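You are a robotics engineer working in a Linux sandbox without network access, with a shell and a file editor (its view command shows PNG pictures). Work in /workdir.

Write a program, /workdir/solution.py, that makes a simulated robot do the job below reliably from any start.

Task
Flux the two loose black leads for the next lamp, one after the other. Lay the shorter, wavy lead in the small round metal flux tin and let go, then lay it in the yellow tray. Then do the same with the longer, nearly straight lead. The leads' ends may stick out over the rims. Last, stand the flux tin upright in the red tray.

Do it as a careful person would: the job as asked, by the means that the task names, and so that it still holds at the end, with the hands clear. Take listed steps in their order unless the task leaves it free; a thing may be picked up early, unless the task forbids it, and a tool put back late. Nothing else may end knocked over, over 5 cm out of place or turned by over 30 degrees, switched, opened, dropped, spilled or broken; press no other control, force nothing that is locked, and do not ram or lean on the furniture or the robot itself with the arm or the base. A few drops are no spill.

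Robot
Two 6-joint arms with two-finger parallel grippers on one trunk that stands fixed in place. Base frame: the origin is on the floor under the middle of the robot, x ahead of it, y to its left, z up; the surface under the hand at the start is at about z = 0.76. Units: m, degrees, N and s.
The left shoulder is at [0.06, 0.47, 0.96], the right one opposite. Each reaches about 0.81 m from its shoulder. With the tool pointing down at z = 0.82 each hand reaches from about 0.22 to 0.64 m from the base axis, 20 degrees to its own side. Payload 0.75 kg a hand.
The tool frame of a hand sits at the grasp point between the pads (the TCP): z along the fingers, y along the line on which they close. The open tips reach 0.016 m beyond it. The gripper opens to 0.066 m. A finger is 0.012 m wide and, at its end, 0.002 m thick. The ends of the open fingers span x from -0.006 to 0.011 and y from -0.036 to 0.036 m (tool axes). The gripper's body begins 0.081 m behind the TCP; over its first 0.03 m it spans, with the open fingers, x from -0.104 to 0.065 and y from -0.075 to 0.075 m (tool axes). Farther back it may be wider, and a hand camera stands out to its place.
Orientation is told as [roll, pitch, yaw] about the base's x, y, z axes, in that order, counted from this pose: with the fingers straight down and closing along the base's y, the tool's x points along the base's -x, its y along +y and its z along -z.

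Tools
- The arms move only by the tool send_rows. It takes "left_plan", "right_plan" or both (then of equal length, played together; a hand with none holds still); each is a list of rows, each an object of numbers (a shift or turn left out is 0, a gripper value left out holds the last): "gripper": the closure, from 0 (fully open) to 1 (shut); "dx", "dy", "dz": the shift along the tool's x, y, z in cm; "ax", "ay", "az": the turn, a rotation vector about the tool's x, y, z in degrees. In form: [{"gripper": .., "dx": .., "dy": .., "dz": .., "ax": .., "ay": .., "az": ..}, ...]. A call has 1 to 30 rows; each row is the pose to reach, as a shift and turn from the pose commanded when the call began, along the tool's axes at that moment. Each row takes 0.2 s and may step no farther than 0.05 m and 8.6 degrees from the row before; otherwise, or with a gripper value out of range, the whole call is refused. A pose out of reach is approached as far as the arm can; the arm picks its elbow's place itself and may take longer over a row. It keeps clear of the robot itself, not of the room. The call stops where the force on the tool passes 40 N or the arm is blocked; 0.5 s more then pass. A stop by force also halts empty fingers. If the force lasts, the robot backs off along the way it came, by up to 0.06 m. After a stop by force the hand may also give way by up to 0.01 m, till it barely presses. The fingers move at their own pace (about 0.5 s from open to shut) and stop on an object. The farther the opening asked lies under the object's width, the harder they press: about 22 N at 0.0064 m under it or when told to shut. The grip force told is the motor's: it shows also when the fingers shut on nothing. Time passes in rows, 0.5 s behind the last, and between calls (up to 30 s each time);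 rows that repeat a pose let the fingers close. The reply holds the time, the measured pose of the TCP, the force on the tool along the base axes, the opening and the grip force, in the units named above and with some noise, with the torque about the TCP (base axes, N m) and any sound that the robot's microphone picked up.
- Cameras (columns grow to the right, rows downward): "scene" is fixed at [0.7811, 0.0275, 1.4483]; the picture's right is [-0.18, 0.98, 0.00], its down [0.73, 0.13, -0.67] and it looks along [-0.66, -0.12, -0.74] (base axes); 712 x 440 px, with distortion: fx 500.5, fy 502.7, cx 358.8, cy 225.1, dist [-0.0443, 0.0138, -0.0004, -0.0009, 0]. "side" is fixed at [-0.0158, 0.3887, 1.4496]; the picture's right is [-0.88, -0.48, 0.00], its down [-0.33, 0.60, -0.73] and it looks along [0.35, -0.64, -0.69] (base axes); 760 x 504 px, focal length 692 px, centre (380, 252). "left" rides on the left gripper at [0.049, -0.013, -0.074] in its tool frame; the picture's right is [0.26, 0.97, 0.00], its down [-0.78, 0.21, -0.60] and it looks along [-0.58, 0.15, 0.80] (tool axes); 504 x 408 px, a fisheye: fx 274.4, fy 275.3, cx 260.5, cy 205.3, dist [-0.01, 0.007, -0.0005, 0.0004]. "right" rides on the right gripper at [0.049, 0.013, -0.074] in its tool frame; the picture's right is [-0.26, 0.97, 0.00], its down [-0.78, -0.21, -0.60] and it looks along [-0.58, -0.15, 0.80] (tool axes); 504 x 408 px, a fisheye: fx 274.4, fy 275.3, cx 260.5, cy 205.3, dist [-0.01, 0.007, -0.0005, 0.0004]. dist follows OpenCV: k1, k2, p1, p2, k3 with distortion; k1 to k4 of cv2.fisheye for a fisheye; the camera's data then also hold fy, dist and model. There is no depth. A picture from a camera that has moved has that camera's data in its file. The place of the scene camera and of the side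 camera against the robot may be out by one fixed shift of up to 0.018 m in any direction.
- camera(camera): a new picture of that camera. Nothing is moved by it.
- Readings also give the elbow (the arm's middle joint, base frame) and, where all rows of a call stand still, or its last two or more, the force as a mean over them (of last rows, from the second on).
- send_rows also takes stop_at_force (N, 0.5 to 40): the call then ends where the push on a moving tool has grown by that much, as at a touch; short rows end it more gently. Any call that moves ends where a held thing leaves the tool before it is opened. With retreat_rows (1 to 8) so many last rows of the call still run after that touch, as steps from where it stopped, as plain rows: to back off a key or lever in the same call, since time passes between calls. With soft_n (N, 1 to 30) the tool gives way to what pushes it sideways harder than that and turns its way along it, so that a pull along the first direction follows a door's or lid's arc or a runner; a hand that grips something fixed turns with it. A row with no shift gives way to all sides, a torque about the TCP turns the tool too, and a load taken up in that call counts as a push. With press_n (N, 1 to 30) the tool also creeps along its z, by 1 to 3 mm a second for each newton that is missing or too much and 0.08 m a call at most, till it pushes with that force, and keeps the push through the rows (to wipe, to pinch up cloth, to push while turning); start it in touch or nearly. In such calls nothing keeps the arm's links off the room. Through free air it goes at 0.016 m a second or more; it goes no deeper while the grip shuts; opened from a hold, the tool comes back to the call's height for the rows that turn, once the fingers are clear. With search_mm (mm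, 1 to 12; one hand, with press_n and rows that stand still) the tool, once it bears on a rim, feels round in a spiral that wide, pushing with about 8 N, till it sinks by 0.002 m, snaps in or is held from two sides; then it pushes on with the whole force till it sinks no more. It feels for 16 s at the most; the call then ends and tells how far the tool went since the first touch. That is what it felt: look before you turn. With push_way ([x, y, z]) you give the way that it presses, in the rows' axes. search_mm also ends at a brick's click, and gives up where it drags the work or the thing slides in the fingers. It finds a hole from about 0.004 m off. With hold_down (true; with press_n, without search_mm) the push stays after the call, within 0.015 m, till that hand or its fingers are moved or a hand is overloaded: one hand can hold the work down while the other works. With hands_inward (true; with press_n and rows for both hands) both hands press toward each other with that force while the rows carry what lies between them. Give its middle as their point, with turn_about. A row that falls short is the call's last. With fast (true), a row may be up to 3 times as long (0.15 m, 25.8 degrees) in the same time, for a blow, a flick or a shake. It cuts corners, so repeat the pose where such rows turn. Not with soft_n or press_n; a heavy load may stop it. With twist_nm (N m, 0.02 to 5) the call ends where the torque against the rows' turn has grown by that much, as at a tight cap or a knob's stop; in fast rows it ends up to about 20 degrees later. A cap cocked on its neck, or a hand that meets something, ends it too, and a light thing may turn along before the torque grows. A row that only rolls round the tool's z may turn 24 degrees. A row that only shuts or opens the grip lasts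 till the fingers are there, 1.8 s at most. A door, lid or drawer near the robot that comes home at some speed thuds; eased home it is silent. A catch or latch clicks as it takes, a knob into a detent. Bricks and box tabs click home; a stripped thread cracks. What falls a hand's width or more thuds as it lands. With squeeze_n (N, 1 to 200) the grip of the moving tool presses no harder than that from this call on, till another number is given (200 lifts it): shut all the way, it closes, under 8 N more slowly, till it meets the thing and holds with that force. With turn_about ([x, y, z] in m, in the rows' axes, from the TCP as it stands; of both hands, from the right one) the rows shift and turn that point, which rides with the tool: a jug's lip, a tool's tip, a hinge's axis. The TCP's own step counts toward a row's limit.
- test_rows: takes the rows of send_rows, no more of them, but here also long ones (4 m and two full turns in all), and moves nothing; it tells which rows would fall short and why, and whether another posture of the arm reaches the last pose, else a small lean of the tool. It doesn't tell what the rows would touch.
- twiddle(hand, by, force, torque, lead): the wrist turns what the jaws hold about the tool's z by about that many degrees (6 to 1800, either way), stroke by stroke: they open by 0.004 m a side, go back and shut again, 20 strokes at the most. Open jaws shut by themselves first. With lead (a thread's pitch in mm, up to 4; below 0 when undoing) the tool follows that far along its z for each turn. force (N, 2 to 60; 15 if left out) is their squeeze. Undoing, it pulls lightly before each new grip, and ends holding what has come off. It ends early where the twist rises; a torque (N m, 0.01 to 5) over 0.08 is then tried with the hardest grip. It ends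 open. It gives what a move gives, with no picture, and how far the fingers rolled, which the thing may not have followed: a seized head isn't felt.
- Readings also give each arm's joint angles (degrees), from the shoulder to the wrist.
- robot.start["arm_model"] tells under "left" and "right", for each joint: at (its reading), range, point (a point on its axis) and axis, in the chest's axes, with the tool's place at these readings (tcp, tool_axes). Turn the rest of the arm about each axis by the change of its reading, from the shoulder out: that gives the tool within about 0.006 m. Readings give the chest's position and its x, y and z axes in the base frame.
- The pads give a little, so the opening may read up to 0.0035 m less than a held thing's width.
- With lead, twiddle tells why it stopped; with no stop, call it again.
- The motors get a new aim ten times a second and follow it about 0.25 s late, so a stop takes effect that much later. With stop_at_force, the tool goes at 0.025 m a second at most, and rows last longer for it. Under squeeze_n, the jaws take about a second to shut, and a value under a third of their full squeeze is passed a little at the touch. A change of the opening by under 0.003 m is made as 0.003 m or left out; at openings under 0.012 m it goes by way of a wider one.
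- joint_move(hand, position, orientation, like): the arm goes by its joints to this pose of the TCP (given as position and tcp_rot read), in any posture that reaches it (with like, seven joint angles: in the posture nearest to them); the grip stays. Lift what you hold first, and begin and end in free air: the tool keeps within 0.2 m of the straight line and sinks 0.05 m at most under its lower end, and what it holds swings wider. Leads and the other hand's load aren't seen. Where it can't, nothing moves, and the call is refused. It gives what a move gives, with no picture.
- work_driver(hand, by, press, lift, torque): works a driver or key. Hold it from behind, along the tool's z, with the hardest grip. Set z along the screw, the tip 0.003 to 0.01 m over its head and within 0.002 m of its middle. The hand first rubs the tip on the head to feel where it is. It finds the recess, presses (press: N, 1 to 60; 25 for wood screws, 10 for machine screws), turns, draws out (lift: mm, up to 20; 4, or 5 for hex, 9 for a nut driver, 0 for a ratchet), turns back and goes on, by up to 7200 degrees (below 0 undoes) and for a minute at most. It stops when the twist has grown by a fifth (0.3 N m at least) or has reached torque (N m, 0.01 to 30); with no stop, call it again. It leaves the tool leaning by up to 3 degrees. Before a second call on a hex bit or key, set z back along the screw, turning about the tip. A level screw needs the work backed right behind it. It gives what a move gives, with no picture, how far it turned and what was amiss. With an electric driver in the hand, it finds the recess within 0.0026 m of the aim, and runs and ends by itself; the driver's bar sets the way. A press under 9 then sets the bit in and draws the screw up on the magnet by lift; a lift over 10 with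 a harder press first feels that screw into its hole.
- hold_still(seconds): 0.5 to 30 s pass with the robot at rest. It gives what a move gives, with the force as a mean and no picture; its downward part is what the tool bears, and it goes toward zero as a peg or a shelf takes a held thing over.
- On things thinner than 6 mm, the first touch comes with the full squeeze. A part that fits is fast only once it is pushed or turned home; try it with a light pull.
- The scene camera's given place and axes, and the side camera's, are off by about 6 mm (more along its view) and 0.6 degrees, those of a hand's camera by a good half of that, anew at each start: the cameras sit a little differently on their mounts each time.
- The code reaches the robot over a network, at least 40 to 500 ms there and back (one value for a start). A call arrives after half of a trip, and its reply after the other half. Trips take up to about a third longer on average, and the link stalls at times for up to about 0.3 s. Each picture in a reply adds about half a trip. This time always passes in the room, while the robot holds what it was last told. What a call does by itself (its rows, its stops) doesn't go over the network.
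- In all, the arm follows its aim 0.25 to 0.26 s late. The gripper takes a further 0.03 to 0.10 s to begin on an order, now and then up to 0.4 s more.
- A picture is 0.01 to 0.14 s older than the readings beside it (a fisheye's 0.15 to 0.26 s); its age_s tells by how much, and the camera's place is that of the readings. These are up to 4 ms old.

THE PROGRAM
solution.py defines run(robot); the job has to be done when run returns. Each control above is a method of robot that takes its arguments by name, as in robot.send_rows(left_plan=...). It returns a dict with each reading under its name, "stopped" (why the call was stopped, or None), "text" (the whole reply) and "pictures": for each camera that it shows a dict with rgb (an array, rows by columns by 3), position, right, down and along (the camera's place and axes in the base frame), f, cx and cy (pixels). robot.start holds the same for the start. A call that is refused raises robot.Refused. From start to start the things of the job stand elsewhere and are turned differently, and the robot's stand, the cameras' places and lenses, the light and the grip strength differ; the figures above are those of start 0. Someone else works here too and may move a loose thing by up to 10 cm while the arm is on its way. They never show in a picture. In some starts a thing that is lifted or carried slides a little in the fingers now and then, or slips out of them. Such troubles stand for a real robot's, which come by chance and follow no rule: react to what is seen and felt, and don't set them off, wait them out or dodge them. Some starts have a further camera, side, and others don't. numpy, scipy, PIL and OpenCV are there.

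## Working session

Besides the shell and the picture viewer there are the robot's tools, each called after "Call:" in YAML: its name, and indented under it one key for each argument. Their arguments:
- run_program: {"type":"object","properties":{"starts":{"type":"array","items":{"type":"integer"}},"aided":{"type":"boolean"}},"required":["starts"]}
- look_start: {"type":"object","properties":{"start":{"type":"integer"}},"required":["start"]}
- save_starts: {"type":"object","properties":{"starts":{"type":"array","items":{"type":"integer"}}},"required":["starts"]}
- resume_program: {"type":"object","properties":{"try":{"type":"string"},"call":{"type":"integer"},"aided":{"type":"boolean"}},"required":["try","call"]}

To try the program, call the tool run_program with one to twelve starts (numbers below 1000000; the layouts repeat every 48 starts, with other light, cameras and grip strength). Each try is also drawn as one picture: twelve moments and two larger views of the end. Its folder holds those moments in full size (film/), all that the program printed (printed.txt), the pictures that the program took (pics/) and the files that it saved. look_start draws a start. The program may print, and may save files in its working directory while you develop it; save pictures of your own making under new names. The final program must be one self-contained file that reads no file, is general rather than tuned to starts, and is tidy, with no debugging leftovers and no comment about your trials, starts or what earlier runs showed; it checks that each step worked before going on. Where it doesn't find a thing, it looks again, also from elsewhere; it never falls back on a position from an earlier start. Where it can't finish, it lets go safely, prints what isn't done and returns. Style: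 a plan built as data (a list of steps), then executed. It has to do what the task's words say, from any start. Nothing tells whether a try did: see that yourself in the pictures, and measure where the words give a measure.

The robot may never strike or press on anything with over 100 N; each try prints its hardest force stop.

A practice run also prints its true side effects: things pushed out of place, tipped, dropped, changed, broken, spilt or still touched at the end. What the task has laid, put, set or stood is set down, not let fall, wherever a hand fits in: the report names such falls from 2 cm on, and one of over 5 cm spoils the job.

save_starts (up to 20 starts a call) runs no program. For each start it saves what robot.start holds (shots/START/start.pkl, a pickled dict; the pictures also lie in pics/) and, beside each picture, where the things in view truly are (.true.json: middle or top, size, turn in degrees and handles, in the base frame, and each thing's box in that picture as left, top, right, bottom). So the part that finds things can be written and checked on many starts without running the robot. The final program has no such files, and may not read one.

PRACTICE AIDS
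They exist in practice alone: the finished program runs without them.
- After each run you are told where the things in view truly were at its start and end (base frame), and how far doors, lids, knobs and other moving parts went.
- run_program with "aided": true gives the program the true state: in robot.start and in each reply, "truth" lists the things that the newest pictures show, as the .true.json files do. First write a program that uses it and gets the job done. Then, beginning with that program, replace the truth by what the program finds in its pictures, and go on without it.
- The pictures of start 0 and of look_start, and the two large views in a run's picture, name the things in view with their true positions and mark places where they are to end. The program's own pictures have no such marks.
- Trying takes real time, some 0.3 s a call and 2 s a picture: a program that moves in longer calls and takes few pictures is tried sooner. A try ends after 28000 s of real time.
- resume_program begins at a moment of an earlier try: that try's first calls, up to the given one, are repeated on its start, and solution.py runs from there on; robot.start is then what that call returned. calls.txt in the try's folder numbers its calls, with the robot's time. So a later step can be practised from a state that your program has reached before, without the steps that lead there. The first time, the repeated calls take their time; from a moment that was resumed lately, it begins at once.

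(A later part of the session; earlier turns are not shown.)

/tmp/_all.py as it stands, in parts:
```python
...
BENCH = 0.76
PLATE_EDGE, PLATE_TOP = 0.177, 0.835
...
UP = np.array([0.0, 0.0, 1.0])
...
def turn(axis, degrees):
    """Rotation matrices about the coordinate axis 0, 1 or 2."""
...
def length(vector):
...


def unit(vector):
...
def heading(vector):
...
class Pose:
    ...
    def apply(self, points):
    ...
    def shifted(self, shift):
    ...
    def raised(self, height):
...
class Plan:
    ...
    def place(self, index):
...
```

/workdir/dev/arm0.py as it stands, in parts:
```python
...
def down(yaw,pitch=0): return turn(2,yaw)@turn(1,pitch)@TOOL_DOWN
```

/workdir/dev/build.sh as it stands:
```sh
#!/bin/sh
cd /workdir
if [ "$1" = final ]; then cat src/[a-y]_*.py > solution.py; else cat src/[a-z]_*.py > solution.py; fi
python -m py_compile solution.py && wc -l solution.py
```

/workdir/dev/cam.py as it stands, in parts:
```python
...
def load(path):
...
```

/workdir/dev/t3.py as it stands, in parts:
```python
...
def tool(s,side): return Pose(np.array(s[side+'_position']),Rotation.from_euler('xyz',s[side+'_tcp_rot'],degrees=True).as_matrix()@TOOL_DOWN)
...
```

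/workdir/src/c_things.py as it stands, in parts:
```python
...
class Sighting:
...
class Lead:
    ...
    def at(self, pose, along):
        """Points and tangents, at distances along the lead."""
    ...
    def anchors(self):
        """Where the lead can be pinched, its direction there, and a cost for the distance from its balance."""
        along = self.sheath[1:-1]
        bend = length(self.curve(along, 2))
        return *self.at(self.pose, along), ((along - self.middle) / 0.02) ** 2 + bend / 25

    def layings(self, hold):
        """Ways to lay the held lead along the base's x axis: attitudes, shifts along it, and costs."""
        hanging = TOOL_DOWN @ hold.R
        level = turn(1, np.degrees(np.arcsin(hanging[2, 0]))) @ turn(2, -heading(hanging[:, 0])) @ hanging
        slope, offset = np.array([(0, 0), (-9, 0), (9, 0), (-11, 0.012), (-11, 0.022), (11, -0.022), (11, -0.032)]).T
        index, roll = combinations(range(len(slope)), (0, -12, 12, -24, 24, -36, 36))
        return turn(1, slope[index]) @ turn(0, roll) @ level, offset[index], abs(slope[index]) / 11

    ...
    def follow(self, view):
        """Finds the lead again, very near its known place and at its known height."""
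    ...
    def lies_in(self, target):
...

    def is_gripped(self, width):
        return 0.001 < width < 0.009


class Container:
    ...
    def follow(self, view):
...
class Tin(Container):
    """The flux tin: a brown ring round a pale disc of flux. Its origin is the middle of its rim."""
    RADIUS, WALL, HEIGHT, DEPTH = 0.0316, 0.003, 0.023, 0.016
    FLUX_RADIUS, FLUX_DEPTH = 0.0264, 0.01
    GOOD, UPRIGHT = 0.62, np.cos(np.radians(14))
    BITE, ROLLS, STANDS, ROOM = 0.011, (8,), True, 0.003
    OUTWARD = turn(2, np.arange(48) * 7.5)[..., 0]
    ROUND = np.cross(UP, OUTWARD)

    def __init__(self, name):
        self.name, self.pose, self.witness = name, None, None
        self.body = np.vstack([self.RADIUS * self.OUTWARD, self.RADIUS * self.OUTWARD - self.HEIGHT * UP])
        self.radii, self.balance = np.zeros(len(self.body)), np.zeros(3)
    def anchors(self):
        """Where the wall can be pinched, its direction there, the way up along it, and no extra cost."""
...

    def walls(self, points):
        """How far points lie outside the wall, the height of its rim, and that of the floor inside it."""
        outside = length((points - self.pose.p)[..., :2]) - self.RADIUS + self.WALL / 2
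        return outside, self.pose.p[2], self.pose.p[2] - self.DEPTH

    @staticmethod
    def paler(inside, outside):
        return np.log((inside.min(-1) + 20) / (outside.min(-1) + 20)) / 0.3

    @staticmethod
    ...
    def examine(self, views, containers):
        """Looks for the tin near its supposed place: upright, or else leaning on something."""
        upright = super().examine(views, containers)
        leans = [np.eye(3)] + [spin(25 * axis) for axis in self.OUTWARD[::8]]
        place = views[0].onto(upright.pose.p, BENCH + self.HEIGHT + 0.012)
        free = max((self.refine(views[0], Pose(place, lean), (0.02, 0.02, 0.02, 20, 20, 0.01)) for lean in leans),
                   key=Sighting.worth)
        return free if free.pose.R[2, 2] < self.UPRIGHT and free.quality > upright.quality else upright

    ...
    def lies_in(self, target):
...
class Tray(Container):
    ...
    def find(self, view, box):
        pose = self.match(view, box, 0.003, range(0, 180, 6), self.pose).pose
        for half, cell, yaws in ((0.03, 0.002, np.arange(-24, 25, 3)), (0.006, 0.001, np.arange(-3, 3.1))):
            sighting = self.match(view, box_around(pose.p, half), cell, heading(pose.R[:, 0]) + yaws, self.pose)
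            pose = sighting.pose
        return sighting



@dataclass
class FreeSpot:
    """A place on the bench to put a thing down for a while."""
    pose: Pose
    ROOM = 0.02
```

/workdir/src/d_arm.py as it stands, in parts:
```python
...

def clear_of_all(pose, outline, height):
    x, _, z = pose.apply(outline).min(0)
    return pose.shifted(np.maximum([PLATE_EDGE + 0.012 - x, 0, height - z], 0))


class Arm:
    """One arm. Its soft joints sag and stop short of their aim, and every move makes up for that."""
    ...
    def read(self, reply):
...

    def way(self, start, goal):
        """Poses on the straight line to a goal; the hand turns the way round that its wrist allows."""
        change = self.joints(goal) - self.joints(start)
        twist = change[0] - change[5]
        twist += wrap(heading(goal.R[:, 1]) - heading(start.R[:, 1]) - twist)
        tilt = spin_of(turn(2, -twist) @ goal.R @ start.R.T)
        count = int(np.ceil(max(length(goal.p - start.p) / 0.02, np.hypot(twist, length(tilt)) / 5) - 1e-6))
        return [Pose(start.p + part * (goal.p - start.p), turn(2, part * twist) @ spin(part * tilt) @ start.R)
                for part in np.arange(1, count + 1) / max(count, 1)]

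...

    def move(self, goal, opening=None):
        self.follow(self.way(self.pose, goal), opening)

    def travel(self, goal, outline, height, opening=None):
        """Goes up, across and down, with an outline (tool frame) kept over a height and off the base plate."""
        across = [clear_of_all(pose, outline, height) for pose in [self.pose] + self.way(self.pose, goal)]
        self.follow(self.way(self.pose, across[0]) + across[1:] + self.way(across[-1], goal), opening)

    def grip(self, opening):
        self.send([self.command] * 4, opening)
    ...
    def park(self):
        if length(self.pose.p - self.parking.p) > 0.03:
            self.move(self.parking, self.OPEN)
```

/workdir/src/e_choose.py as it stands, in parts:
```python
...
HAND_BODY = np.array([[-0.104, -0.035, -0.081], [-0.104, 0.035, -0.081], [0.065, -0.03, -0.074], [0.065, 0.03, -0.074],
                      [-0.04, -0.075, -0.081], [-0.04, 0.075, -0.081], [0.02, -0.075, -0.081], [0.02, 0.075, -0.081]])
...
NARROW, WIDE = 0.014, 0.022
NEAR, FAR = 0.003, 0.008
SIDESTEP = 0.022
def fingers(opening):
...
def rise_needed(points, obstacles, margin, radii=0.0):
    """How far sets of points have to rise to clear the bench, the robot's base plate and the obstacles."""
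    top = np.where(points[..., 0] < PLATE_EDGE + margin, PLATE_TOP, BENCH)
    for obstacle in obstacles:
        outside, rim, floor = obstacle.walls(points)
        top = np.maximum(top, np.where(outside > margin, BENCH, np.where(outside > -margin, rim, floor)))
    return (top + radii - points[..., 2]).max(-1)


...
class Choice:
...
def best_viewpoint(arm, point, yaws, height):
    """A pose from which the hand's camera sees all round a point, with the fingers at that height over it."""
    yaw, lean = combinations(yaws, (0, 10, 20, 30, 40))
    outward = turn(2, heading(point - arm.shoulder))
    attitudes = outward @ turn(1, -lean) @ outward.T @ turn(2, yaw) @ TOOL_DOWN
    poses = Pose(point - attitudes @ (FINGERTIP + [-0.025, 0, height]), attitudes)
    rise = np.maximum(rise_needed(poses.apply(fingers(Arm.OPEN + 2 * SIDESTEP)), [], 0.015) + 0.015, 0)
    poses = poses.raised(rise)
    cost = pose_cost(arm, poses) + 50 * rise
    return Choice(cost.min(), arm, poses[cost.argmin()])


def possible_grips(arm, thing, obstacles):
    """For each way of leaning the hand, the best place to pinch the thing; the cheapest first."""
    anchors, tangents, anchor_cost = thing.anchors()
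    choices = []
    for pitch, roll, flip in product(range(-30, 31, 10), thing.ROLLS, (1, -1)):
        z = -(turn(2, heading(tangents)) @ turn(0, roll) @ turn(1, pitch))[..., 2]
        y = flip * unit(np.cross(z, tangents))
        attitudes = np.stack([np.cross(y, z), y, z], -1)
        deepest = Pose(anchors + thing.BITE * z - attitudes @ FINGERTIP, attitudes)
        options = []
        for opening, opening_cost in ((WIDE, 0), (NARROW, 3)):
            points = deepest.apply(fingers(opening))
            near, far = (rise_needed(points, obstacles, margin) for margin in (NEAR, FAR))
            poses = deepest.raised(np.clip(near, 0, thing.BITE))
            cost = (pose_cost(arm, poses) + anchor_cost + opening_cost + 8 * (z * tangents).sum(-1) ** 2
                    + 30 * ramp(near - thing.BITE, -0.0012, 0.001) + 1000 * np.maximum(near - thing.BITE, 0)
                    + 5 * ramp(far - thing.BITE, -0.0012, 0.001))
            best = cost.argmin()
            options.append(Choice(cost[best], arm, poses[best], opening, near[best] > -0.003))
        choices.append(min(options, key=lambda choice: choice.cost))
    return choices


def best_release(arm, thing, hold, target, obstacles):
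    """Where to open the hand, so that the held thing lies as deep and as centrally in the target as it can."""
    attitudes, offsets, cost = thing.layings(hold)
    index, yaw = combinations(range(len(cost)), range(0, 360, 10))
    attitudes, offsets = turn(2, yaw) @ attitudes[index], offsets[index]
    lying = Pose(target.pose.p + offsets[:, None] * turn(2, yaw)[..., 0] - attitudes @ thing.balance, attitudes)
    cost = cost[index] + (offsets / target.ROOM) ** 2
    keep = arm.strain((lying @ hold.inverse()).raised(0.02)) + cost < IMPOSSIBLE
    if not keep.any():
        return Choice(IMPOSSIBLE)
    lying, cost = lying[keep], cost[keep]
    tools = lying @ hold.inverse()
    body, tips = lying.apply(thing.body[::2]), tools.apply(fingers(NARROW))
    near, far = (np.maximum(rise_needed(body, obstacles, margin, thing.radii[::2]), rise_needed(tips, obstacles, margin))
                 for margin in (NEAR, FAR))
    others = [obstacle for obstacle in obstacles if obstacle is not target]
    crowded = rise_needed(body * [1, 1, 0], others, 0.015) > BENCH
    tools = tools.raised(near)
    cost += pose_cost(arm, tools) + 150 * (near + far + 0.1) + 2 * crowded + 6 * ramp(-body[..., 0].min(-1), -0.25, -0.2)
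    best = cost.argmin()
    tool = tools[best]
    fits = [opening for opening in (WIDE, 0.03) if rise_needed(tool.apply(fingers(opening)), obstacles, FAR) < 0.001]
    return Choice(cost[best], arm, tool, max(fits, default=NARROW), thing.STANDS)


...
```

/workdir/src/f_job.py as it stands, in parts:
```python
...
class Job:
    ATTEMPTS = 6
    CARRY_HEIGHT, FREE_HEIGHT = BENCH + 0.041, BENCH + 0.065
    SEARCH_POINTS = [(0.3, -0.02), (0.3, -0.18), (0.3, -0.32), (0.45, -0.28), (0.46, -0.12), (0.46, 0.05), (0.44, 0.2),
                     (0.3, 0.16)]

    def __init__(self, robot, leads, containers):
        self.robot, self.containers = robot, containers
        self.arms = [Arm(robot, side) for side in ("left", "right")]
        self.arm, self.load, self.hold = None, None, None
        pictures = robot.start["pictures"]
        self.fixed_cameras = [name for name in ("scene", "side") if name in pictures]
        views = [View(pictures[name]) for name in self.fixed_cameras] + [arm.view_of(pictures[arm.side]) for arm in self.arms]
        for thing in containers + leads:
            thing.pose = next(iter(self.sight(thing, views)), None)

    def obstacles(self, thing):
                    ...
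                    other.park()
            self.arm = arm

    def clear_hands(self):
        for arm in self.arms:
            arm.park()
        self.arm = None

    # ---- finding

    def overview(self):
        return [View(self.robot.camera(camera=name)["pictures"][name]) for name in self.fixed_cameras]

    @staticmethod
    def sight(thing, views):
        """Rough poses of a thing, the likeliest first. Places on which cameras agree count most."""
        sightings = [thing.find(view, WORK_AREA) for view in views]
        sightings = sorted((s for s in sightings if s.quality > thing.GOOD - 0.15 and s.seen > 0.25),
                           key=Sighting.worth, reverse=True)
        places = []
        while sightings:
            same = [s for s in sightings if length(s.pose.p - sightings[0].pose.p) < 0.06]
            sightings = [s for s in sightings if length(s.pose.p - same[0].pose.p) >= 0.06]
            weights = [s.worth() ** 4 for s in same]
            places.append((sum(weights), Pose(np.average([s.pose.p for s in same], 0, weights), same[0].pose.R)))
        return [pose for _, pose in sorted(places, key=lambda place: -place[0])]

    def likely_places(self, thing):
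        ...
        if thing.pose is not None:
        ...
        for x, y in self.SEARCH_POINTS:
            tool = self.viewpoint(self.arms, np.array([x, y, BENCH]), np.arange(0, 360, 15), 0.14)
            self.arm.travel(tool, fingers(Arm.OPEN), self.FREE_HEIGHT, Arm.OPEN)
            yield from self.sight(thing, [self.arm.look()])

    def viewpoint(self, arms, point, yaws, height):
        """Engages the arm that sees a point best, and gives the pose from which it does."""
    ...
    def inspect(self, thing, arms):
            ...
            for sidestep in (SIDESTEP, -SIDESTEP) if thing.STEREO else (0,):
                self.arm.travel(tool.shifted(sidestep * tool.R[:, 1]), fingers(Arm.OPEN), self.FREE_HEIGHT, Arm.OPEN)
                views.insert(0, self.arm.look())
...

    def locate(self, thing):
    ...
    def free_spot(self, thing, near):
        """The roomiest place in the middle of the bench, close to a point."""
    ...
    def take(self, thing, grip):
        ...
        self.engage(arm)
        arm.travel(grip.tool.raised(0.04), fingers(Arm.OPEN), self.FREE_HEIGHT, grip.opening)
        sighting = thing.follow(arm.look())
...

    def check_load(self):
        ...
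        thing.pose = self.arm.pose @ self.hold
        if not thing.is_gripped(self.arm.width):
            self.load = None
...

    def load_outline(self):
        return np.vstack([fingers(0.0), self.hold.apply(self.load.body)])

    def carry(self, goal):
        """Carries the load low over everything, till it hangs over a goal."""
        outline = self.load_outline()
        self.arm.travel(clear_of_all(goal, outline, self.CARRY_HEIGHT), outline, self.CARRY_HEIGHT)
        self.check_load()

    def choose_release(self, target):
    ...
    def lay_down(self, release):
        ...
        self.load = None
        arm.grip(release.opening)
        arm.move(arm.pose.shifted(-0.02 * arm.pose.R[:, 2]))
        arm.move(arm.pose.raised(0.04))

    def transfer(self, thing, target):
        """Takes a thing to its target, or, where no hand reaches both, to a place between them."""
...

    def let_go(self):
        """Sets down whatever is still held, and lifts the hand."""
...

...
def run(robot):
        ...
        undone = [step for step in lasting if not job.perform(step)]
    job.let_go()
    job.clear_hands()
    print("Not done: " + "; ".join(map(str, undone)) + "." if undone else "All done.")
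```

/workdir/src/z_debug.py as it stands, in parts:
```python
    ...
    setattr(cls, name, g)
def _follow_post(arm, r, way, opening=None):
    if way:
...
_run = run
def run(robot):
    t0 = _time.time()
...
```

```bash
cd /workdir; python - <<'EOF'
import re
def sub(path, *pairs):
    s=open(path).read()
    for a,b in pairs:
        assert s.count(a)==1,(path,a,s.count(a))
        s=s.replace(a,b)
    open(path,'w').write(s)

sub('src/c_things.py',
("GOOD, UPRIGHT = 0.62,","GOOD, UPRIGHT = 0.75,"),
("free.quality > upright.quality else upright","free.quality > upright.quality + 0.05 else upright"),
('''"""Where the lead can be pinched, its direction there, and a cost for the distance from its balance."""''',
 '''"""Where the lead can be pinched, its direction there, the way up, and a cost for the place."""'''),
("return *self.at(self.pose, along), ((along","return *self.at(self.pose, along), UP, ((along"),
('''
    def is_gripped(self, width):
        return 0.001 < width < 0.009
''',''),
('''    def layings(self, hold):
        """Ways to lay the held lead''','''    def walls(self, points):
        """How far points lie beside the lead, and its height there, as for a container without an inside."""
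        body = self.pose.apply(self.body[::3])
        distances = length(points[..., None, :2] - body[:, :2])
        top = body[distances.argmin(-1), 2] + 2 * self.RADIUS
        return distances.min(-1), top, top

    def layings(self, hold):
        """Ways to lay the held lead'''),
('''        return sighting



@dataclass''','''        return sighting


class FarCorners:
    """The bench's corners beyond the work, where tall equipment may stand."""
    X, Y, TOP = 0.425, 0.405, 0.915

    @classmethod
    def walls(cls, points):
        return np.maximum(cls.X - points[..., 0], cls.Y - abs(points[..., 1])), cls.TOP, cls.TOP


@dataclass'''),
)

sub('src/d_arm.py',
('''def clear_of_all(pose, outline, height):
    x, _, z = pose.apply(outline).min(0)
    return pose.shifted(np.maximum([PLATE_EDGE + 0.012 - x, 0, height - z], 0))


''',''),
('''    def travel(self, goal, outline, height, opening=None):
        """Goes up, across and down, with an outline (tool frame) kept over a height and off the base plate."""
        across = [clear_of_all(pose, outline, height) for pose in [self.pose] + self.way(self.pose, goal)]
        self.follow(self.way(self.pose, across[0]) + across[1:] + self.way(across[-1], goal), opening)

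''',''),
('''    def way(self, start, goal):''','''    def way(self, start, goal, stride=1.0):'''),
('''np.hypot(twist, length(tilt)) / 5) - 1e-6))''','''np.hypot(twist, length(tilt)) / 5) / stride - 1e-6))'''),
('''    def move(self, goal, opening=None):
        self.follow(self.way(self.pose, goal), opening)
''','''    def move(self, *goals, opening=None):
        legs = zip((self.pose, *goals), goals)
        self.follow([pose for start, goal in legs for pose in self.way(start, goal)], opening)
'''),
("self.move(self.parking, self.OPEN)","self.move(self.parking, opening=self.OPEN)"),
)

sub('src/e_choose.py',
('''    """How far sets of points have to rise to clear the bench, the robot's base plate and the obstacles."""''',
 '''    """How far sets of points have to rise to clear the fixed things and the obstacles."""'''),
("    for obstacle in obstacles:\n        outside, rim","    for obstacle in (FarCorners, *obstacles):\n        outside, rim"),
('''    rise = np.maximum(rise_needed(poses.apply(fingers(Arm.OPEN + 2 * SIDESTEP)), [], 0.015) + 0.015, 0)
''','''    outline = np.vstack([fingers(Arm.OPEN + 2 * SIDESTEP), HAND_BODY])
    rise = np.maximum(rise_needed(poses.apply(outline), [], 0.02) + 0.015, 0)
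'''),
('''    anchors, tangents, anchor_cost = thing.anchors()
''','''    anchors, tangents, up, anchor_cost = thing.anchors()
    sideways = unit(np.cross(up, tangents))
    frames = np.stack([np.cross(sideways, up), sideways, np.broadcast_to(up, sideways.shape)], -1)
'''),
("z = -(turn(2, heading(tangents)) @ turn(0, roll) @ turn(1, pitch))[..., 2]","z = -(frames @ turn(0, roll) @ turn(1, pitch))[..., 2]"),
('''    near, far = (np.maximum(rise_needed(body, obstacles, margin, thing.radii[::2]), rise_needed(tips, obstacles, margin))
                 for margin in (NEAR, FAR))
''','''    near, far = (np.maximum(rise_needed(body, obstacles, margin, thing.radii[::2]),
                            rise_needed(tips, obstacles, margin, NEAR)) for margin in (NEAR, FAR))
'''),
('''    fits = [opening for opening in (WIDE, 0.03) if rise_needed(tool.apply(fingers(opening)), obstacles, FAR) < 0.001]
    return Choice(cost[best], arm, tool, max(fits, default=NARROW), thing.STANDS)
''','''    roomy = rise_needed(tool.apply(fingers(WIDE)), obstacles, FAR) < 0
    return Choice(cost[best], arm, tool, WIDE if roomy else NARROW, thing.STANDS)
'''),
)

sub('src/f_job.py',
("self.robot, self.containers = robot, containers","self.robot, self.leads, self.containers = robot, leads, containers\n        self.troubles = (Failed, robot.Refused)"),
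('''    # ---- finding
''','''    def cleared(self, way):
        """Poses shifted off the base plate and raised, till the hand and its load pass over everything."""
        outline, height = fingers(Arm.OPEN), self.FREE_HEIGHT
        if self.load is not None:
            outline, height = np.vstack([fingers(0.0), self.hold.apply(self.load.body)]), self.CARRY_HEIGHT
        leads = [lead for lead in self.leads if lead is not self.load and lead.pose is not None]
        shifts = []
        for pose in way:
            x, _, z = pose.apply(outline).min(0)
            shift = np.array([max(PLATE_EDGE + 0.016 - x, 0), 0, 0])
            over = rise_needed(pose.apply(np.vstack([outline, HAND_BODY])) + shift, leads, 0.015) + 0.01
            shifts.append(shift + max(height - z, over, 0) * UP)
        return [pose.shifted(np.max(shifts[max(i - 1, 0):i + 2], 0)) for i, pose in enumerate(way)]

    def across(self, goal):
        return self.cleared([self.arm.pose] + self.arm.way(self.arm.pose, goal, stride=0.9))

    def travel(self, goal, opening=Arm.OPEN):
        """Takes the empty hand up, across and down."""
        self.arm.move(*self.across(goal), goal, opening=opening)

    # ---- finding
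'''),
('''        sightings = sorted((s for s in sightings if s.quality > thing.GOOD - 0.15 and s.seen > 0.25),
                           key=Sighting.worth, reverse=True)
''','''        sightings = sorted((s for s in sightings if s.quality > thing.GOOD - 0.15 and s.seen > 0.25
                            and FarCorners.walls(s.pose.p)[0] > 0), key=Sighting.worth, reverse=True)
'''),
('''            tool = self.viewpoint(self.arms, np.array([x, y, BENCH]), np.arange(0, 360, 15), 0.14)
            self.arm.travel(tool, fingers(Arm.OPEN), self.FREE_HEIGHT, Arm.OPEN)
''','''            self.travel(self.viewpoint(self.arms, np.array([x, y, BENCH]), np.arange(0, 360, 15), 0.14))
'''),
("self.arm.travel(tool.shifted(sidestep * tool.R[:, 1]), fingers(Arm.OPEN), self.FREE_HEIGHT, Arm.OPEN)","self.travel(tool.shifted(sidestep * tool.R[:, 1]))"),
("arm.travel(grip.tool.raised(0.04), fingers(Arm.OPEN), self.FREE_HEIGHT, grip.opening)","self.travel(grip.tool.raised(0.04), grip.opening)"),
("        if not thing.is_gripped(self.arm.width):","        if not self.GRIPPED[0] < self.arm.width < self.GRIPPED[1]:"),
("    ATTEMPTS = 6\n","    ATTEMPTS = 6\n    GRIPPED = (0.0008, 0.009)\n"),
('''    def load_outline(self):
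        return np.vstack([fingers(0.0), self.hold.apply(self.load.body)])

''',''),
('''        outline = self.load_outline()
        self.arm.travel(clear_of_all(goal, outline, self.CARRY_HEIGHT), outline, self.CARRY_HEIGHT)
''','''        self.arm.move(*self.across(goal))
'''),
('''        arm.grip(release.opening)
        arm.move(arm.pose.shifted(-0.02 * arm.pose.R[:, 2]))
        arm.move(arm.pose.raised(0.04))
''','''        self.withdraw(release.opening)

    def withdraw(self, opening):
        self.arm.grip(opening)
        back = self.arm.pose.shifted(-0.02 * self.arm.pose.R[:, 2])
        self.arm.move(back, back.raised(max(0.0, self.FREE_HEIGHT + 0.03 - back.p[2])))
'''),
)
s=open('src/f_job.py').read()
a=s.index('    def let_go(self):'); b=s.index('def run(robot):')
s=s[:a]+'''    def set_down(self):
        if self.load is not None:
            self.check_load()
            self.lay_down(self.choose_release(self.free_spot(self.load, self.arm.pose.p)))

    def draw_back(self):
        self.load = None
        if self.arm is not None and self.arm.pose.p[2] < self.FREE_HEIGHT + 0.02:
            self.withdraw(max(self.arm.width, NARROW))

    def attempt(self, *actions):
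        """Does each of the actions as far as it goes."""
        for action in actions:
            try:
                action()
            except self.troubles as trouble:
                print(f"While letting go: {trouble}.")

    def perform(self, step):
        """Goes on till the step's thing is seen to lie in its target, and tells whether that came about."""
        thing, target = step.thing, step.target
        for attempt in range(self.ATTEMPTS + 1):
            try:
                for container in self.containers:
                    if container is target or container.pose is None:
                        self.locate(container)
                self.locate(thing)
                if thing.lies_in(target):
                    return True
                if attempt < self.ATTEMPTS:
                    self.transfer(thing, target)
            except self.troubles as trouble:
                print(f"Taking {step}: {trouble}.")
                thing.witness = None
                self.attempt(self.set_down, self.draw_back)
        return False


'''+s[b:]
s=s.replace('''    job.let_go()
    job.clear_hands()
''','''    job.attempt(*(arm.park for arm in job.arms))
''')
open('src/f_job.py','w').write(s)
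EOF
sed -i 's/def _follow_post(arm, r, way, opening=None)/def _follow_post(arm, r, way, opening=None)/' src/z_debug.py; sh dev/build.sh; cat dev/t4.py; cd dev; python t4.py 0 6
```

```text
1355 solution.py
from lib import *
import time,types
def setup(i):
    s=C.start(i); T=C.truth(i); th=things()
    robot=types.SimpleNamespace(start=s); arms=[Arm(robot,k) for k in ('left','right')]
    for n,t in th.items():
        c=np.array(T[n]['centre']); R=turn(2,T[n]['yaw']+YOFF[n])
        t.pose=Pose(np.array([c[0],c[1],{'flux tin':.783,'yellow parts tray':.788,'red scrap tray':.788}.get(n,0.763)]),R)
    return arms,list(th.values())
def lean(t): return np.degrees(np.arccos(-t.R[2,2]))
if __name__=='__main__':
  for i in range(int(sys.argv[1]),int(sys.argv[2])):
    arms,(w,s,tin,yel,red)=setup(i); line=f'{i:2d}'; t0=time.time()
    for thing,target in ((w,tin),(w,yel),(s,tin),(s,yel),(tin,red)):
        obs=[c for c in (tin,yel,red) if c is not thing]
        g=best_grip(arms,thing,target,obs)
        if g.arm is None: line+=' |   NONE'; thing.pose=Pose(target.pose.p+[0,0,0.002],thing.pose.R); continue
        hold=g.tool.inverse()@thing.pose; r=best_release(g.arm,thing,hold,target,obs)
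        thing.pose=r.tool@hold
        line+=f' | {g.arm.side[0]} {g.cost-r.cost:4.1f}+{r.cost:4.1f} {lean(g.tool):2.0f}>{lean(r.tool):2.0f} o{g.opening*1000:.0f} z{(thing.pose.p[2]-.76)*1000:2.0f}'
    print(line,round(time.time()-t0,1),flush=True)
 0 | l  1.3+17.3  0> 0 o22 z26 | l  1.3+12.5  0> 9 o22 z14 | r  0.3+16.5  0> 0 o22 z26 | l  1.4+15.0 10> 1 o22 z22 | r  0.3+15.2  8> 8 o22 z26 10.5
 1 | r  2.4+17.4 10> 9 o22 z27 | r  1.6+13.0  7>11 o22 z14 | r  6.1+17.8 10>10 o22 z29 | r  0.6+16.6  0>12 o22 z31 | r  0.3+14.8  8> 8 o22 z26 9.1
 2 | l  1.4+17.6  7>12 o22 z27 | l  1.9+12.0 12> 2 o22 z14 | r  0.3+16.2  0> 0 o22 z26 | l  2.0+15.6 17>11 o22 z23 | r  0.3+14.9  8> 8 o22 z26 7.6
 3 | r  1.1+16.3  0> 0 o22 z26 | r  4.0+17.0 21>25 o22 z16 | r  1.6+16.3  0> 0 o22 z26 | r  0.5+23.0  0>36 o22 z33 | r  0.3+15.3  8> 8 o22 z26 6.6
 4 | r  1.4+16.4  0> 0 o22 z26 | l  1.9+12.3 12> 2 o22 z15 | r  0.7+16.2  0> 0 o22 z26 | l  1.9+15.9 17>11 o22 z23 | r  0.3+14.8  8> 8 o22 z26 8.8
 5 | l  2.2+16.8 12>12 o22 z27 | l  1.4+11.7 10> 0 o22 z14 | r  0.4+16.4  0> 0 o22 z26 | l  1.0+16.4 10>10 o22 z31 | r  0.3+14.8  8> 8 o22 z26 9.3
```

Call:
run_program:
  starts: [0,1,2,3,10,29]
  aided: true

```text
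start 0: the program ran to its end; ended at 334 s after 201 calls; force stops 2, the hardest at 40 N; side effects: none; picture: runs/010_start0/film.png
truly, at the start (base frame, m): threaded housing wire middle [0.345, 0.022, 0.765], turned 89.0 degrees; flux tin middle [0.258, -0.031, 0.771], turned 142.0 degrees; yellow parts tray middle [0.433, 0.086, 0.774], turned 99.0 degrees; connector lead middle [0.301, -0.244, 0.762], turned 34.0 degrees; red scrap tray middle [0.437, -0.094, 0.774], turned 171.0 degrees; board offcut middle [0.281, 0.213, 0.761], turned -124.0 degrees; board offcut middle [0.272, 0.231, 0.761], turned -96.0 degrees; long-nose pliers middle [0.474, 0.227, 0.766], turned -90.0 degrees; insulation scrap middle [0.292, 0.262, 0.761], turned -122.0 degrees; long-nose pliers handle middle [0.44, 0.235, 0.766], turned to 0.0 degrees (shut 14.0, open 0.0); board offcut middle [0.249, 0.249, 0.761], turned 173.0 degrees; bag of black screws middle [0.424, 0.285, 0.773]; wire stripper middle [0.362, 0.312, 0.764], turned -88.0 degrees; wire stripper handle middle [0.297, 0.311, 0.765], turned to -0.0 degrees (shut 38.0, open 0.0); tester switch middle [0.542, -0.26, 0.786], turned to -11.0 degrees (shut -11.0, open 11.0); board offcut middle [0.273, 0.327, 0.761], turned -176.0 degrees
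truly, at the end (base frame, m): threaded housing wire middle [0.432, 0.084, 0.772], turned 64.0 degrees; flux tin middle [0.449, -0.087, 0.775], turned 58.0 degrees; yellow parts tray middle [0.433, 0.086, 0.774], turned 99.0 degrees; connector lead middle [0.422, 0.082, 0.788], turned -178.0 degrees; red scrap tray middle [0.438, -0.092, 0.774], turned 172.0 degrees; wire stripper handle middle [0.297, 0.311, 0.765], turned to -0.0 degrees (shut 38.0, open 0.0); board offcut middle [0.273, 0.327, 0.761], turned -176.0 degrees; wire stripper middle [0.362, 0.312, 0.764], turned -88.0 degrees; led strip middle [0.262, 0.439, 0.764], turned -88.0 degrees; led strip middle [0.278, 0.452, 0.766], turned -90.0 degrees; led strip middle [0.252, 0.44, 0.763], turned 94.0 degrees; led strip middle [0.319, 0.469, 0.765], turned 106.0 degrees; board offcut middle [0.249, 0.249, 0.761], turned 173.0 degrees; bag of black screws middle [0.424, 0.285, 0.773]; led strip middle [0.303, 0.478, 0.763], turned 89.0 degrees; board offcut middle [0.272, 0.231, 0.761], turned -96.0 degrees
truly, parts that move: long-nose pliers handle turns from 14 (shut) to 0 (open) degrees: 0 at the start, 0 to 0 on the way, 0 at the end; wire stripper handle turns from 38 (shut) to 0 (open) degrees: -0 at the start, -0 to -0 on the way, -0 at the end; tester switch turns from -11 (shut) to 11 (open) degrees: -11 at the start, -11 to -11 on the way, -11 at the end; solder reel turns from 0 (shut) to 360 (open) degrees: -0 at the start, -0 to -0 on the way, -0 at the end; fan rotor turns from 0 (shut) to 360 (open) degrees: 0.1 at the start, 0.1 to 0.1 on the way, 0.1 at the end; fan switch turns from -11 (shut) to 11 (open) degrees: -11 at the start, -11 to -11 on the way, -11 at the end; tester clamp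 arm turns from 0 (shut) to 105 (open) degrees: 105 at the start, 105 to 105 on the way, 105 at the end
Taking the wavy lead into the flux tin: the wavy lead isn't in the fingers.
Taking the wavy lead into the yellow tray: the wavy lead isn't in the fingers.
Taking the straight lead into the yellow tray: the right arm was stopped: stopped in row 18 (right hand): the force on the tool passed its limit at 40 N (the readings are from after the stop); the commanded pose is now the measured one.
Taking the straight lead into the yellow tray: the right arm was stopped: stopped in row 3 (right hand): the force on the tool passed its limit at 40 N (the readings are from after the stop); the commanded pose is now the measured one.
All done.
calls 201 pics 40 t 334.4 real 439

start 1: the program ran to its end; ended at 278 s after 162 calls; force stops 0; side effects: none; picture: runs/010_start1/film.png
truly, at the start (base frame, m): threaded housing wire middle [0.233, 0.06, 0.765], turned -51.0 degrees; flux tin middle [0.258, -0.104, 0.771], turned -27.0 degrees; yellow parts tray middle [0.357, 0.026, 0.774], turned -91.0 degrees; connector lead middle [0.331, -0.343, 0.762], turned 94.0 degrees; red scrap tray middle [0.46, -0.13, 0.774], turned -90.0 degrees; board offcut middle [0.281, 0.163, 0.761], turned -124.0 degrees; long-nose pliers middle [0.474, 0.177, 0.766], turned -90.0 degrees; board offcut middle [0.272, 0.181, 0.761], turned -96.0 degrees; long-nose pliers handle middle [0.44, 0.185, 0.766], turned to 0.0 degrees (shut 14.0, open 0.0); insulation scrap middle [0.292, 0.212, 0.761], turned -122.0 degrees; board offcut middle [0.249, 0.199, 0.761], turned 173.0 degrees; bag of black screws middle [0.424, 0.235, 0.773]; wire stripper middle [0.362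, 0.262, 0.764], turned -88.0 degrees; insulation scrap middle [0.252, 0.227, 0.761], turned -144.0 degrees; wire stripper handle middle [0.297, 0.261, 0.765], turned to -0.0 degrees (shut 38.0, open 0.0); board offcut middle [0.273, 0.277, 0.761], turned -176.0 degrees
truly, at the end (base frame, m): threaded housing wire middle [0.349, 0.02, 0.769], turned 122.0 degrees; flux tin middle [0.456, -0.13, 0.775], turned -46.0 degrees; yellow parts tray middle [0.354, 0.022, 0.774], turned -91.0 degrees; connector lead middle [0.351, 0.028, 0.788], turned -177.0 degrees; red scrap tray middle [0.46, -0.13, 0.774], turned -90.0 degrees; soldering iron middle [0.426, 0.5, 0.861], turned 52.0 degrees; led strip middle [0.278, 0.402, 0.766], turned -90.0 degrees; led strip middle [0.262, 0.389, 0.764], turned -88.0 degrees; led strip middle [0.252, 0.39, 0.763], turned 94.0 degrees; led strip middle [0.318, 0.419, 0.765], turned 106.0 degrees; led strip middle [0.287, 0.433, 0.766], turned -90.0 degrees; led strip middle [0.303, 0.428, 0.763], turned 89.0 degrees; led strip middle [0.278, 0.428, 0.762], turned -91.0 degrees; board offcut middle [0.273, 0.277, 0.761], turned -176.0 degrees; wire stripper handle middle [0.297, 0.261, 0.765], turned to -0.0 degrees (shut 38.0, open 0.0); led strip middle [0.316, 0.431, 0.761], turned -90.0 degrees
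truly, parts that move: long-nose pliers handle turns from 14 (shut) to 0 (open) degrees: 0 at the start, 0 to 0 on the way, 0 at the end; wire stripper handle turns from 38 (shut) to 0 (open) degrees: -0 at the start, -0 to -0 on the way, -0 at the end; fan switch turns from -11 (shut) to 11 (open) degrees: -11 at the start, -11 to -11 on the way, -11 at the end; tester switch turns from -11 (shut) to 11 (open) degrees: -11 at the start, -11 to -11 on the way, -11 at the end; fan rotor turns from 0 (shut) to 360 (open) degrees: 0.1 at the start, 0.1 to 0.1 on the way, 0.1 at the end; solder reel turns from 0 (shut) to 360 (open) degrees: -0 at the start, -0 to -0 on the way, -0 at the end; tester clamp arm turns from 0 (shut) to 105 (open) degrees: 105 at the start, 105 to 105 on the way, 105 at the end
All done.
calls 162 pics 30 t 277.5 real 403

start 2: the program ran to its end; ended at 345 s after 170 calls; force stops 0; side effects: none; picture: runs/010_start2/film.png
truly, at the start (base frame, m): threaded housing wire middle [0.283, 0.068, 0.765], turned 117.0 degrees; flux tin middle [0.297, -0.073, 0.771], turned -84.0 degrees; yellow parts tray middle [0.392, 0.07, 0.774], turned -4.0 degrees; connector lead middle [0.273, -0.22, 0.762], turned -127.0 degrees; red scrap tray middle [0.46, -0.08, 0.774], turned -90.0 degrees; tester switch middle [0.542, -0.26, 0.786], turned to -11.0 degrees (shut -11.0, open 11.0); board offcut middle [0.281, 0.213, 0.761], turned -124.0 degrees; board offcut middle [0.272, 0.231, 0.761], turned -96.0 degrees; tester clamp arm middle [0.674, -0.2, 0.876], turned to 105.0 degrees (shut 0.0, open 105.0); board offcut middle [0.249, 0.249, 0.761], turned 173.0 degrees; fan rotor middle [0.5, -0.46, 0.844], turned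 to 0.1 degrees (shut 0.0, open 360.0); fan switch middle [0.454, -0.42, 0.776], turned to -11.0 degrees (shut -11.0, open 11.0); fume extractor fan middle [0.5, -0.46, 0.837], turned -90.0 degrees; long-nose pliers middle [0.474, 0.227, 0.766], turned -90.0 degrees; wire stripper handle middle [0.297, 0.311, 0.765], turned to -0.0 degrees (shut 38.0, open 0.0); long-nose pliers handle middle [0.44, 0.235, 0.766], turned to 0.0 degrees (shut 14.0, open 0.0)
truly, at the end (base frame, m): threaded housing wire middle [0.392, 0.064, 0.771], turned 146.0 degrees; flux tin middle [0.46, -0.075, 0.775], turned -117.0 degrees; yellow parts tray middle [0.392, 0.07, 0.774], turned -4.0 degrees; connector lead middle [0.39, 0.064, 0.788], turned -80.0 degrees; red scrap tray middle [0.46, -0.079, 0.774], turned -90.0 degrees; wire stripper handle middle [0.297, 0.311, 0.765], turned to -0.0 degrees (shut 38.0, open 0.0); board offcut middle [0.273, 0.327, 0.761], turned -176.0 degrees; soldering iron middle [0.426, 0.55, 0.861], turned 52.0 degrees; wire stripper middle [0.362, 0.312, 0.764], turned -88.0 degrees; led strip middle [0.262, 0.439, 0.764], turned -88.0 degrees; led strip middle [0.278, 0.452, 0.766], turned -90.0 degrees; led strip middle [0.252, 0.44, 0.763], turned 94.0 degrees; led strip middle [0.319, 0.469, 0.765], turned 106.0 degrees; led strip middle [0.303, 0.478, 0.763], turned 89.0 degrees; led strip middle [0.287, 0.483, 0.766], turned -90.0 degrees; bag of black screws middle [0.424, 0.285, 0.773]
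truly, parts that move: tester switch turns from -11 (shut) to 11 (open) degrees: -11 at the start, -11 to -11 on the way, -11 at the end; tester clamp arm turns from 0 (shut) to 105 (open) degrees: 105 at the start, 105 to 105 on the way, 105 at the end; fan rotor turns from 0 (shut) to 360 (open) degrees: 0.1 at the start, 0.1 to 0.1 on the way, 0.1 at the end; fan switch turns from -11 (shut) to 11 (open) degrees: -11 at the start, -11 to -11 on the way, -11 at the end; wire stripper handle turns from 38 (shut) to 0 (open) degrees: -0 at the start, -0 to -0 on the way, -0 at the end; long-nose pliers handle turns from 14 (shut) to 0 (open) degrees: 0 at the start, 0 to 0 on the way, 0 at the end; solder reel turns from 0 (shut) to 360 (open) degrees: -0 at the start, -0 to -0 on the way, -0 at the end
All done.
calls 170 pics 34 t 344.8 real 436

start 3: the program ran to its end; ended at 377 s after 225 calls; force stops 0; side effects: none; picture: runs/010_start3/film.png
truly, at the start (base frame, m): threaded housing wire middle [0.292, -0.057, 0.764], turned 144.0 degrees; flux tin middle [0.402, -0.116, 0.771], turned 105.0 degrees; yellow parts tray middle [0.446, 0.054, 0.774], turned 172.0 degrees; connector lead middle [0.455, -0.305, 0.762], turned -127.0 degrees; red scrap tray middle [0.51, -0.13, 0.774], turned -90.0 degrees; board offcut middle [0.331, 0.163, 0.761], turned -124.0 degrees; board offcut middle [0.322, 0.181, 0.761], turned -96.0 degrees; board offcut middle [0.299, 0.199, 0.761], turned 173.0 degrees; insulation scrap middle [0.342, 0.212, 0.761], turned -122.0 degrees; long-nose pliers middle [0.524, 0.177, 0.766], turned -90.0 degrees; long-nose pliers handle middle [0.49, 0.185, 0.766], turned to 0.0 degrees (shut 14.0,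 open 0.0); wire stripper handle middle [0.347, 0.261, 0.765], turned to -0.0 degrees (shut 38.0, open 0.0); wire stripper middle [0.412, 0.262, 0.764], turned -88.0 degrees; bag of black screws middle [0.474, 0.235, 0.773]; board offcut middle [0.323, 0.277, 0.761], turned -176.0 degrees; tester switch middle [0.592, -0.31, 0.786], turned to -11.0 degrees (shut -11.0, open 11.0)
truly, at the end (base frame, m): threaded housing wire middle [0.437, 0.055, 0.78], turned -40.0 degrees; flux tin middle [0.28, -0.035, 0.771], turned -171.0 degrees; yellow parts tray middle [0.446, 0.054, 0.774], turned 172.0 degrees; connector lead middle [0.306, -0.019, 0.774], turned -66.0 degrees; red scrap tray middle [0.51, -0.13, 0.774], turned -90.0 degrees; led strip middle [0.312, 0.389, 0.764], turned -88.0 degrees; led strip middle [0.302, 0.39, 0.763], turned 94.0 degrees; led strip middle [0.328, 0.402, 0.766], turned -90.0 degrees; soldering iron middle [0.476, 0.5, 0.861], turned 52.0 degrees; led strip middle [0.293, 0.42, 0.761], turned -90.0 degrees; led strip middle [0.337, 0.433, 0.766], turned -90.0 degrees; board offcut middle [0.323, 0.277, 0.761], turned -176.0 degrees; led strip middle [0.368, 0.419, 0.765], turned 106.0 degrees; led strip middle [0.353, 0.428, 0.763], turned 89.0 degrees; wire stripper handle middle [0.347, 0.261, 0.765], turned to -0.0 degrees (shut 38.0, open 0.0); led strip middle [0.366, 0.431, 0.761], turned -90.0 degrees
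truly, parts that move: long-nose pliers handle turns from 14 (shut) to 0 (open) degrees: 0 at the start, 0 to 0 on the way, 0 at the end; wire stripper handle turns from 38 (shut) to 0 (open) degrees: -0 at the start, -0 to -0 on the way, -0 at the end; tester switch turns from -11 (shut) to 11 (open) degrees: -11 at the start, -11 to -11 on the way, -11 at the end; fan switch turns from -11 (shut) to 11 (open) degrees: -11 at the start, -11 to -11 on the way, -11 at the end; fan rotor turns from 0 (shut) to 360 (open) degrees: 0.1 at the start, 0.1 to 0.1 on the way, 0.1 at the end
Taking the straight lead into the flux tin: the right arm was stopped: stopped in row 13 (right hand): the held thing left the tool; the commanded pose is now the measured one.
While letting go: the straight lead isn't in the fingers.
Taking the straight lead into the flux tin: the right hand can't reach where the straight lead has to go.
While letting go: row 1 steps farther than a row can; nothing moved.
While letting go: row 1 steps farther than a row can; nothing moved.
Taking the straight lead into the flux tin: the straight lead isn't in the fingers.
Taking the straight lead into the flux tin: the straight lead isn't in the fingers.
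Taking the straight lead into the flux tin: the right hand can't reach where the straight lead has to go.
Taking the straight lead into the flux tin: the straight lead isn't where it was.
Not done: the straight lead into the flux tin; the straight lead into the yellow tray; the flux tin into the red tray.
calls 223 pics 49 t 377.2 real 518

start 10: the program ran to its end; ended at 706 s after 356 calls; force stops 0; side effects: none; picture: runs/010_start10/film.png
truly, at the start (base frame, m): threaded housing wire middle [0.245, 0.045, 0.764], turned -95.0 degrees; flux tin middle [0.385, -0.015, 0.771], turned -175.0 degrees; yellow parts tray middle [0.461, 0.091, 0.774], turned -6.0 degrees; connector lead middle [0.402, -0.155, 0.762], turned 127.0 degrees; red scrap tray middle [0.51, -0.08, 0.774], turned -90.0 degrees; board offcut middle [0.331, 0.213, 0.761], turned -124.0 degrees; board offcut middle [0.322, 0.231, 0.761], turned -96.0 degrees; board offcut middle [0.299, 0.249, 0.761], turned 173.0 degrees; insulation scrap middle [0.342, 0.262, 0.761], turned -122.0 degrees; insulation scrap middle [0.302, 0.277, 0.761], turned -144.0 degrees; wire stripper handle middle [0.347, 0.311, 0.765], turned to -0.0 degrees (shut 38.0, open 0.0); insulation scrap middle [0.295, 0.32, 0.761], turned -178.0 degrees; board offcut middle [0.323, 0.327, 0.761], turned -176.0 degrees; wire stripper middle [0.412, 0.312, 0.764], turned -88.0 degrees; insulation scrap middle [0.316, 0.333, 0.761], turned -170.0 degrees; long-nose pliers handle middle [0.49, 0.235, 0.766], turned to 0.0 degrees (shut 14.0, open 0.0)
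truly, at the end (base frame, m): threaded housing wire middle [0.245, 0.045, 0.764], turned -95.0 degrees; flux tin middle [0.513, -0.075, 0.775], turned 129.0 degrees; yellow parts tray middle [0.461, 0.091, 0.774], turned -6.0 degrees; connector lead middle [0.457, 0.08, 0.786], turned -86.0 degrees; red scrap tray middle [0.512, -0.078, 0.774], turned -90.0 degrees; board offcut middle [0.323, 0.327, 0.761], turned -176.0 degrees; wire stripper handle middle [0.347, 0.311, 0.765], turned to -0.0 degrees (shut 38.0, open 0.0); led strip middle [0.311, 0.439, 0.764], turned -88.0 degrees; led strip middle [0.302, 0.44, 0.763], turned 94.0 degrees; led strip middle [0.328, 0.452, 0.766], turned -90.0 degrees; insulation scrap middle [0.342, 0.262, 0.761], turned -122.0 degrees; led strip middle [0.293, 0.47, 0.761], turned -90.0 degrees; led strip middle [0.328, 0.478, 0.762], turned -91.0 degrees; led strip middle [0.337, 0.483, 0.766], turned -90.0 degrees; board offcut middle [0.322, 0.231, 0.761], turned -96.0 degrees; led strip middle [0.368, 0.469, 0.765], turned 106.0 degrees
truly, parts that move: wire stripper handle turns from 38 (shut) to 0 (open) degrees: -0 at the start, -0 to -0 on the way, -0 at the end; long-nose pliers handle turns from 14 (shut) to 0 (open) degrees: 0 at the start, 0 to 0 on the way, 0 at the end; fan switch turns from -11 (shut) to 11 (open) degrees: -11 at the start, -11 to -11 on the way, -11 at the end; fan rotor turns from 0 (shut) to 360 (open) degrees: 0.1 at the start, 0.1 to 0.1 on the way, 0.1 at the end; tester switch turns from -11 (shut) to 11 (open) degrees: -11 at the start, -11 to -11 on the way, -11 at the end; solder reel turns from 0 (shut) to 360 (open) degrees: -0 at the start, -0 to -0 on the way, -0 at the end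; tester clamp arm turns from 0 (shut) to 105 (open) degrees: 105 at the start, 105 to 105 on the way, 105 at the end
Taking the wavy lead into the flux tin: the wavy lead isn't where it was.
Taking the wavy lead into the yellow tray: the wavy lead isn't where it was.
Taking the wavy lead into the yellow tray: the wavy lead isn't where it was.
Taking the wavy lead into the yellow tray: the wavy lead isn't where it was.
Taking the wavy lead into the yellow tray: the wavy lead isn't in the fingers.
Taking the straight lead into the flux tin: the straight lead isn't where it was.
All done.
calls 356 pics 116 t 705.6 real 723

start 29: the program ran to its end; ended at 311 s after 187 calls; force stops 0; side effects: none; picture: runs/010_start29/film.png
truly, at the start (base frame, m): threaded housing wire middle [0.213, 0.06, 0.765], turned 68.0 degrees; flux tin middle [0.312, -0.064, 0.771], turned 165.0 degrees; yellow parts tray middle [0.375, 0.075, 0.774], turned -159.0 degrees; connector lead middle [0.294, -0.256, 0.762], turned 167.0 degrees; red scrap tray middle [0.46, -0.08, 0.774], turned -90.0 degrees; board offcut middle [0.281, 0.213, 0.761], turned -124.0 degrees; board offcut middle [0.272, 0.231, 0.761], turned -96.0 degrees; long-nose pliers middle [0.474, 0.227, 0.766], turned -90.0 degrees; board offcut middle [0.249, 0.249, 0.761], turned 173.0 degrees; long-nose pliers handle middle [0.44, 0.235, 0.766], turned to 0.0 degrees (shut 14.0, open 0.0); bag of black screws middle [0.424, 0.285, 0.773]; wire stripper middle [0.362, 0.312, 0.764], turned -88.0 degrees; wire stripper handle middle [0.297, 0.311, 0.765], turned to -0.0 degrees (shut 38.0, open 0.0); tester switch middle [0.542, -0.26, 0.786], turned to -11.0 degrees (shut -11.0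, open 11.0); board offcut middle [0.273, 0.327, 0.761], turned -176.0 degrees; bag of nylon washers middle [0.469, 0.326, 0.777]
truly, at the end (base frame, m): threaded housing wire middle [0.376, 0.069, 0.769], turned 176.0 degrees; flux tin middle [0.462, -0.079, 0.775], turned 127.0 degrees; yellow parts tray middle [0.372, 0.075, 0.774], turned -159.0 degrees; connector lead middle [0.341, 0.084, 0.779], turned 177.0 degrees; red scrap tray middle [0.46, -0.079, 0.774], turned -90.0 degrees; wire stripper handle middle [0.297, 0.311, 0.765], turned to -0.0 degrees (shut 38.0, open 0.0); board offcut middle [0.273, 0.327, 0.761], turned -176.0 degrees; soldering iron middle [0.426, 0.55, 0.861], turned 52.0 degrees; wire stripper middle [0.362, 0.312, 0.764], turned -88.0 degrees; led strip middle [0.262, 0.439, 0.764], turned -88.0 degrees; led strip middle [0.278, 0.452, 0.766], turned -90.0 degrees; led strip middle [0.252, 0.44, 0.763], turned 94.0 degrees; led strip middle [0.319, 0.469, 0.765], turned 106.0 degrees; board offcut middle [0.249, 0.249, 0.761], turned 173.0 degrees; led strip middle [0.303, 0.478, 0.763], turned 89.0 degrees; led strip middle [0.287, 0.483, 0.766], turned -90.0 degrees
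truly, parts that move: long-nose pliers handle turns from 14 (shut) to 0 (open) degrees: 0 at the start, 0 to 0 on the way, 0 at the end; wire stripper handle turns from 38 (shut) to 0 (open) degrees: -0 at the start, -0 to -0 on the way, -0 at the end; tester switch turns from -11 (shut) to 11 (open) degrees: -11 at the start, -11 to -11 on the way, -11 at the end; fan rotor turns from 0 (shut) to 360 (open) degrees: 0.1 at the start, 0.1 to 0.1 on the way, 0.1 at the end; fan switch turns from -11 (shut) to 11 (open) degrees: -11 at the start, -11 to -11 on the way, -11 at the end; solder reel turns from 0 (shut) to 360 (open) degrees: -0 at the start, -0 to -0 on the way, -0 at the end; tester clamp arm turns from 0 (shut) to 105 (open) degrees: 105 at the start, 105 to 105 on the way, 105 at the end
Taking the straight lead into the flux tin: the right arm was stopped: stopped in row 11 (right hand): the held thing left the tool; the commanded pose is now the measured one.
While letting go: the straight lead isn't in the fingers.
All done.
calls 187 pics 37 t 311.0 real 406
```

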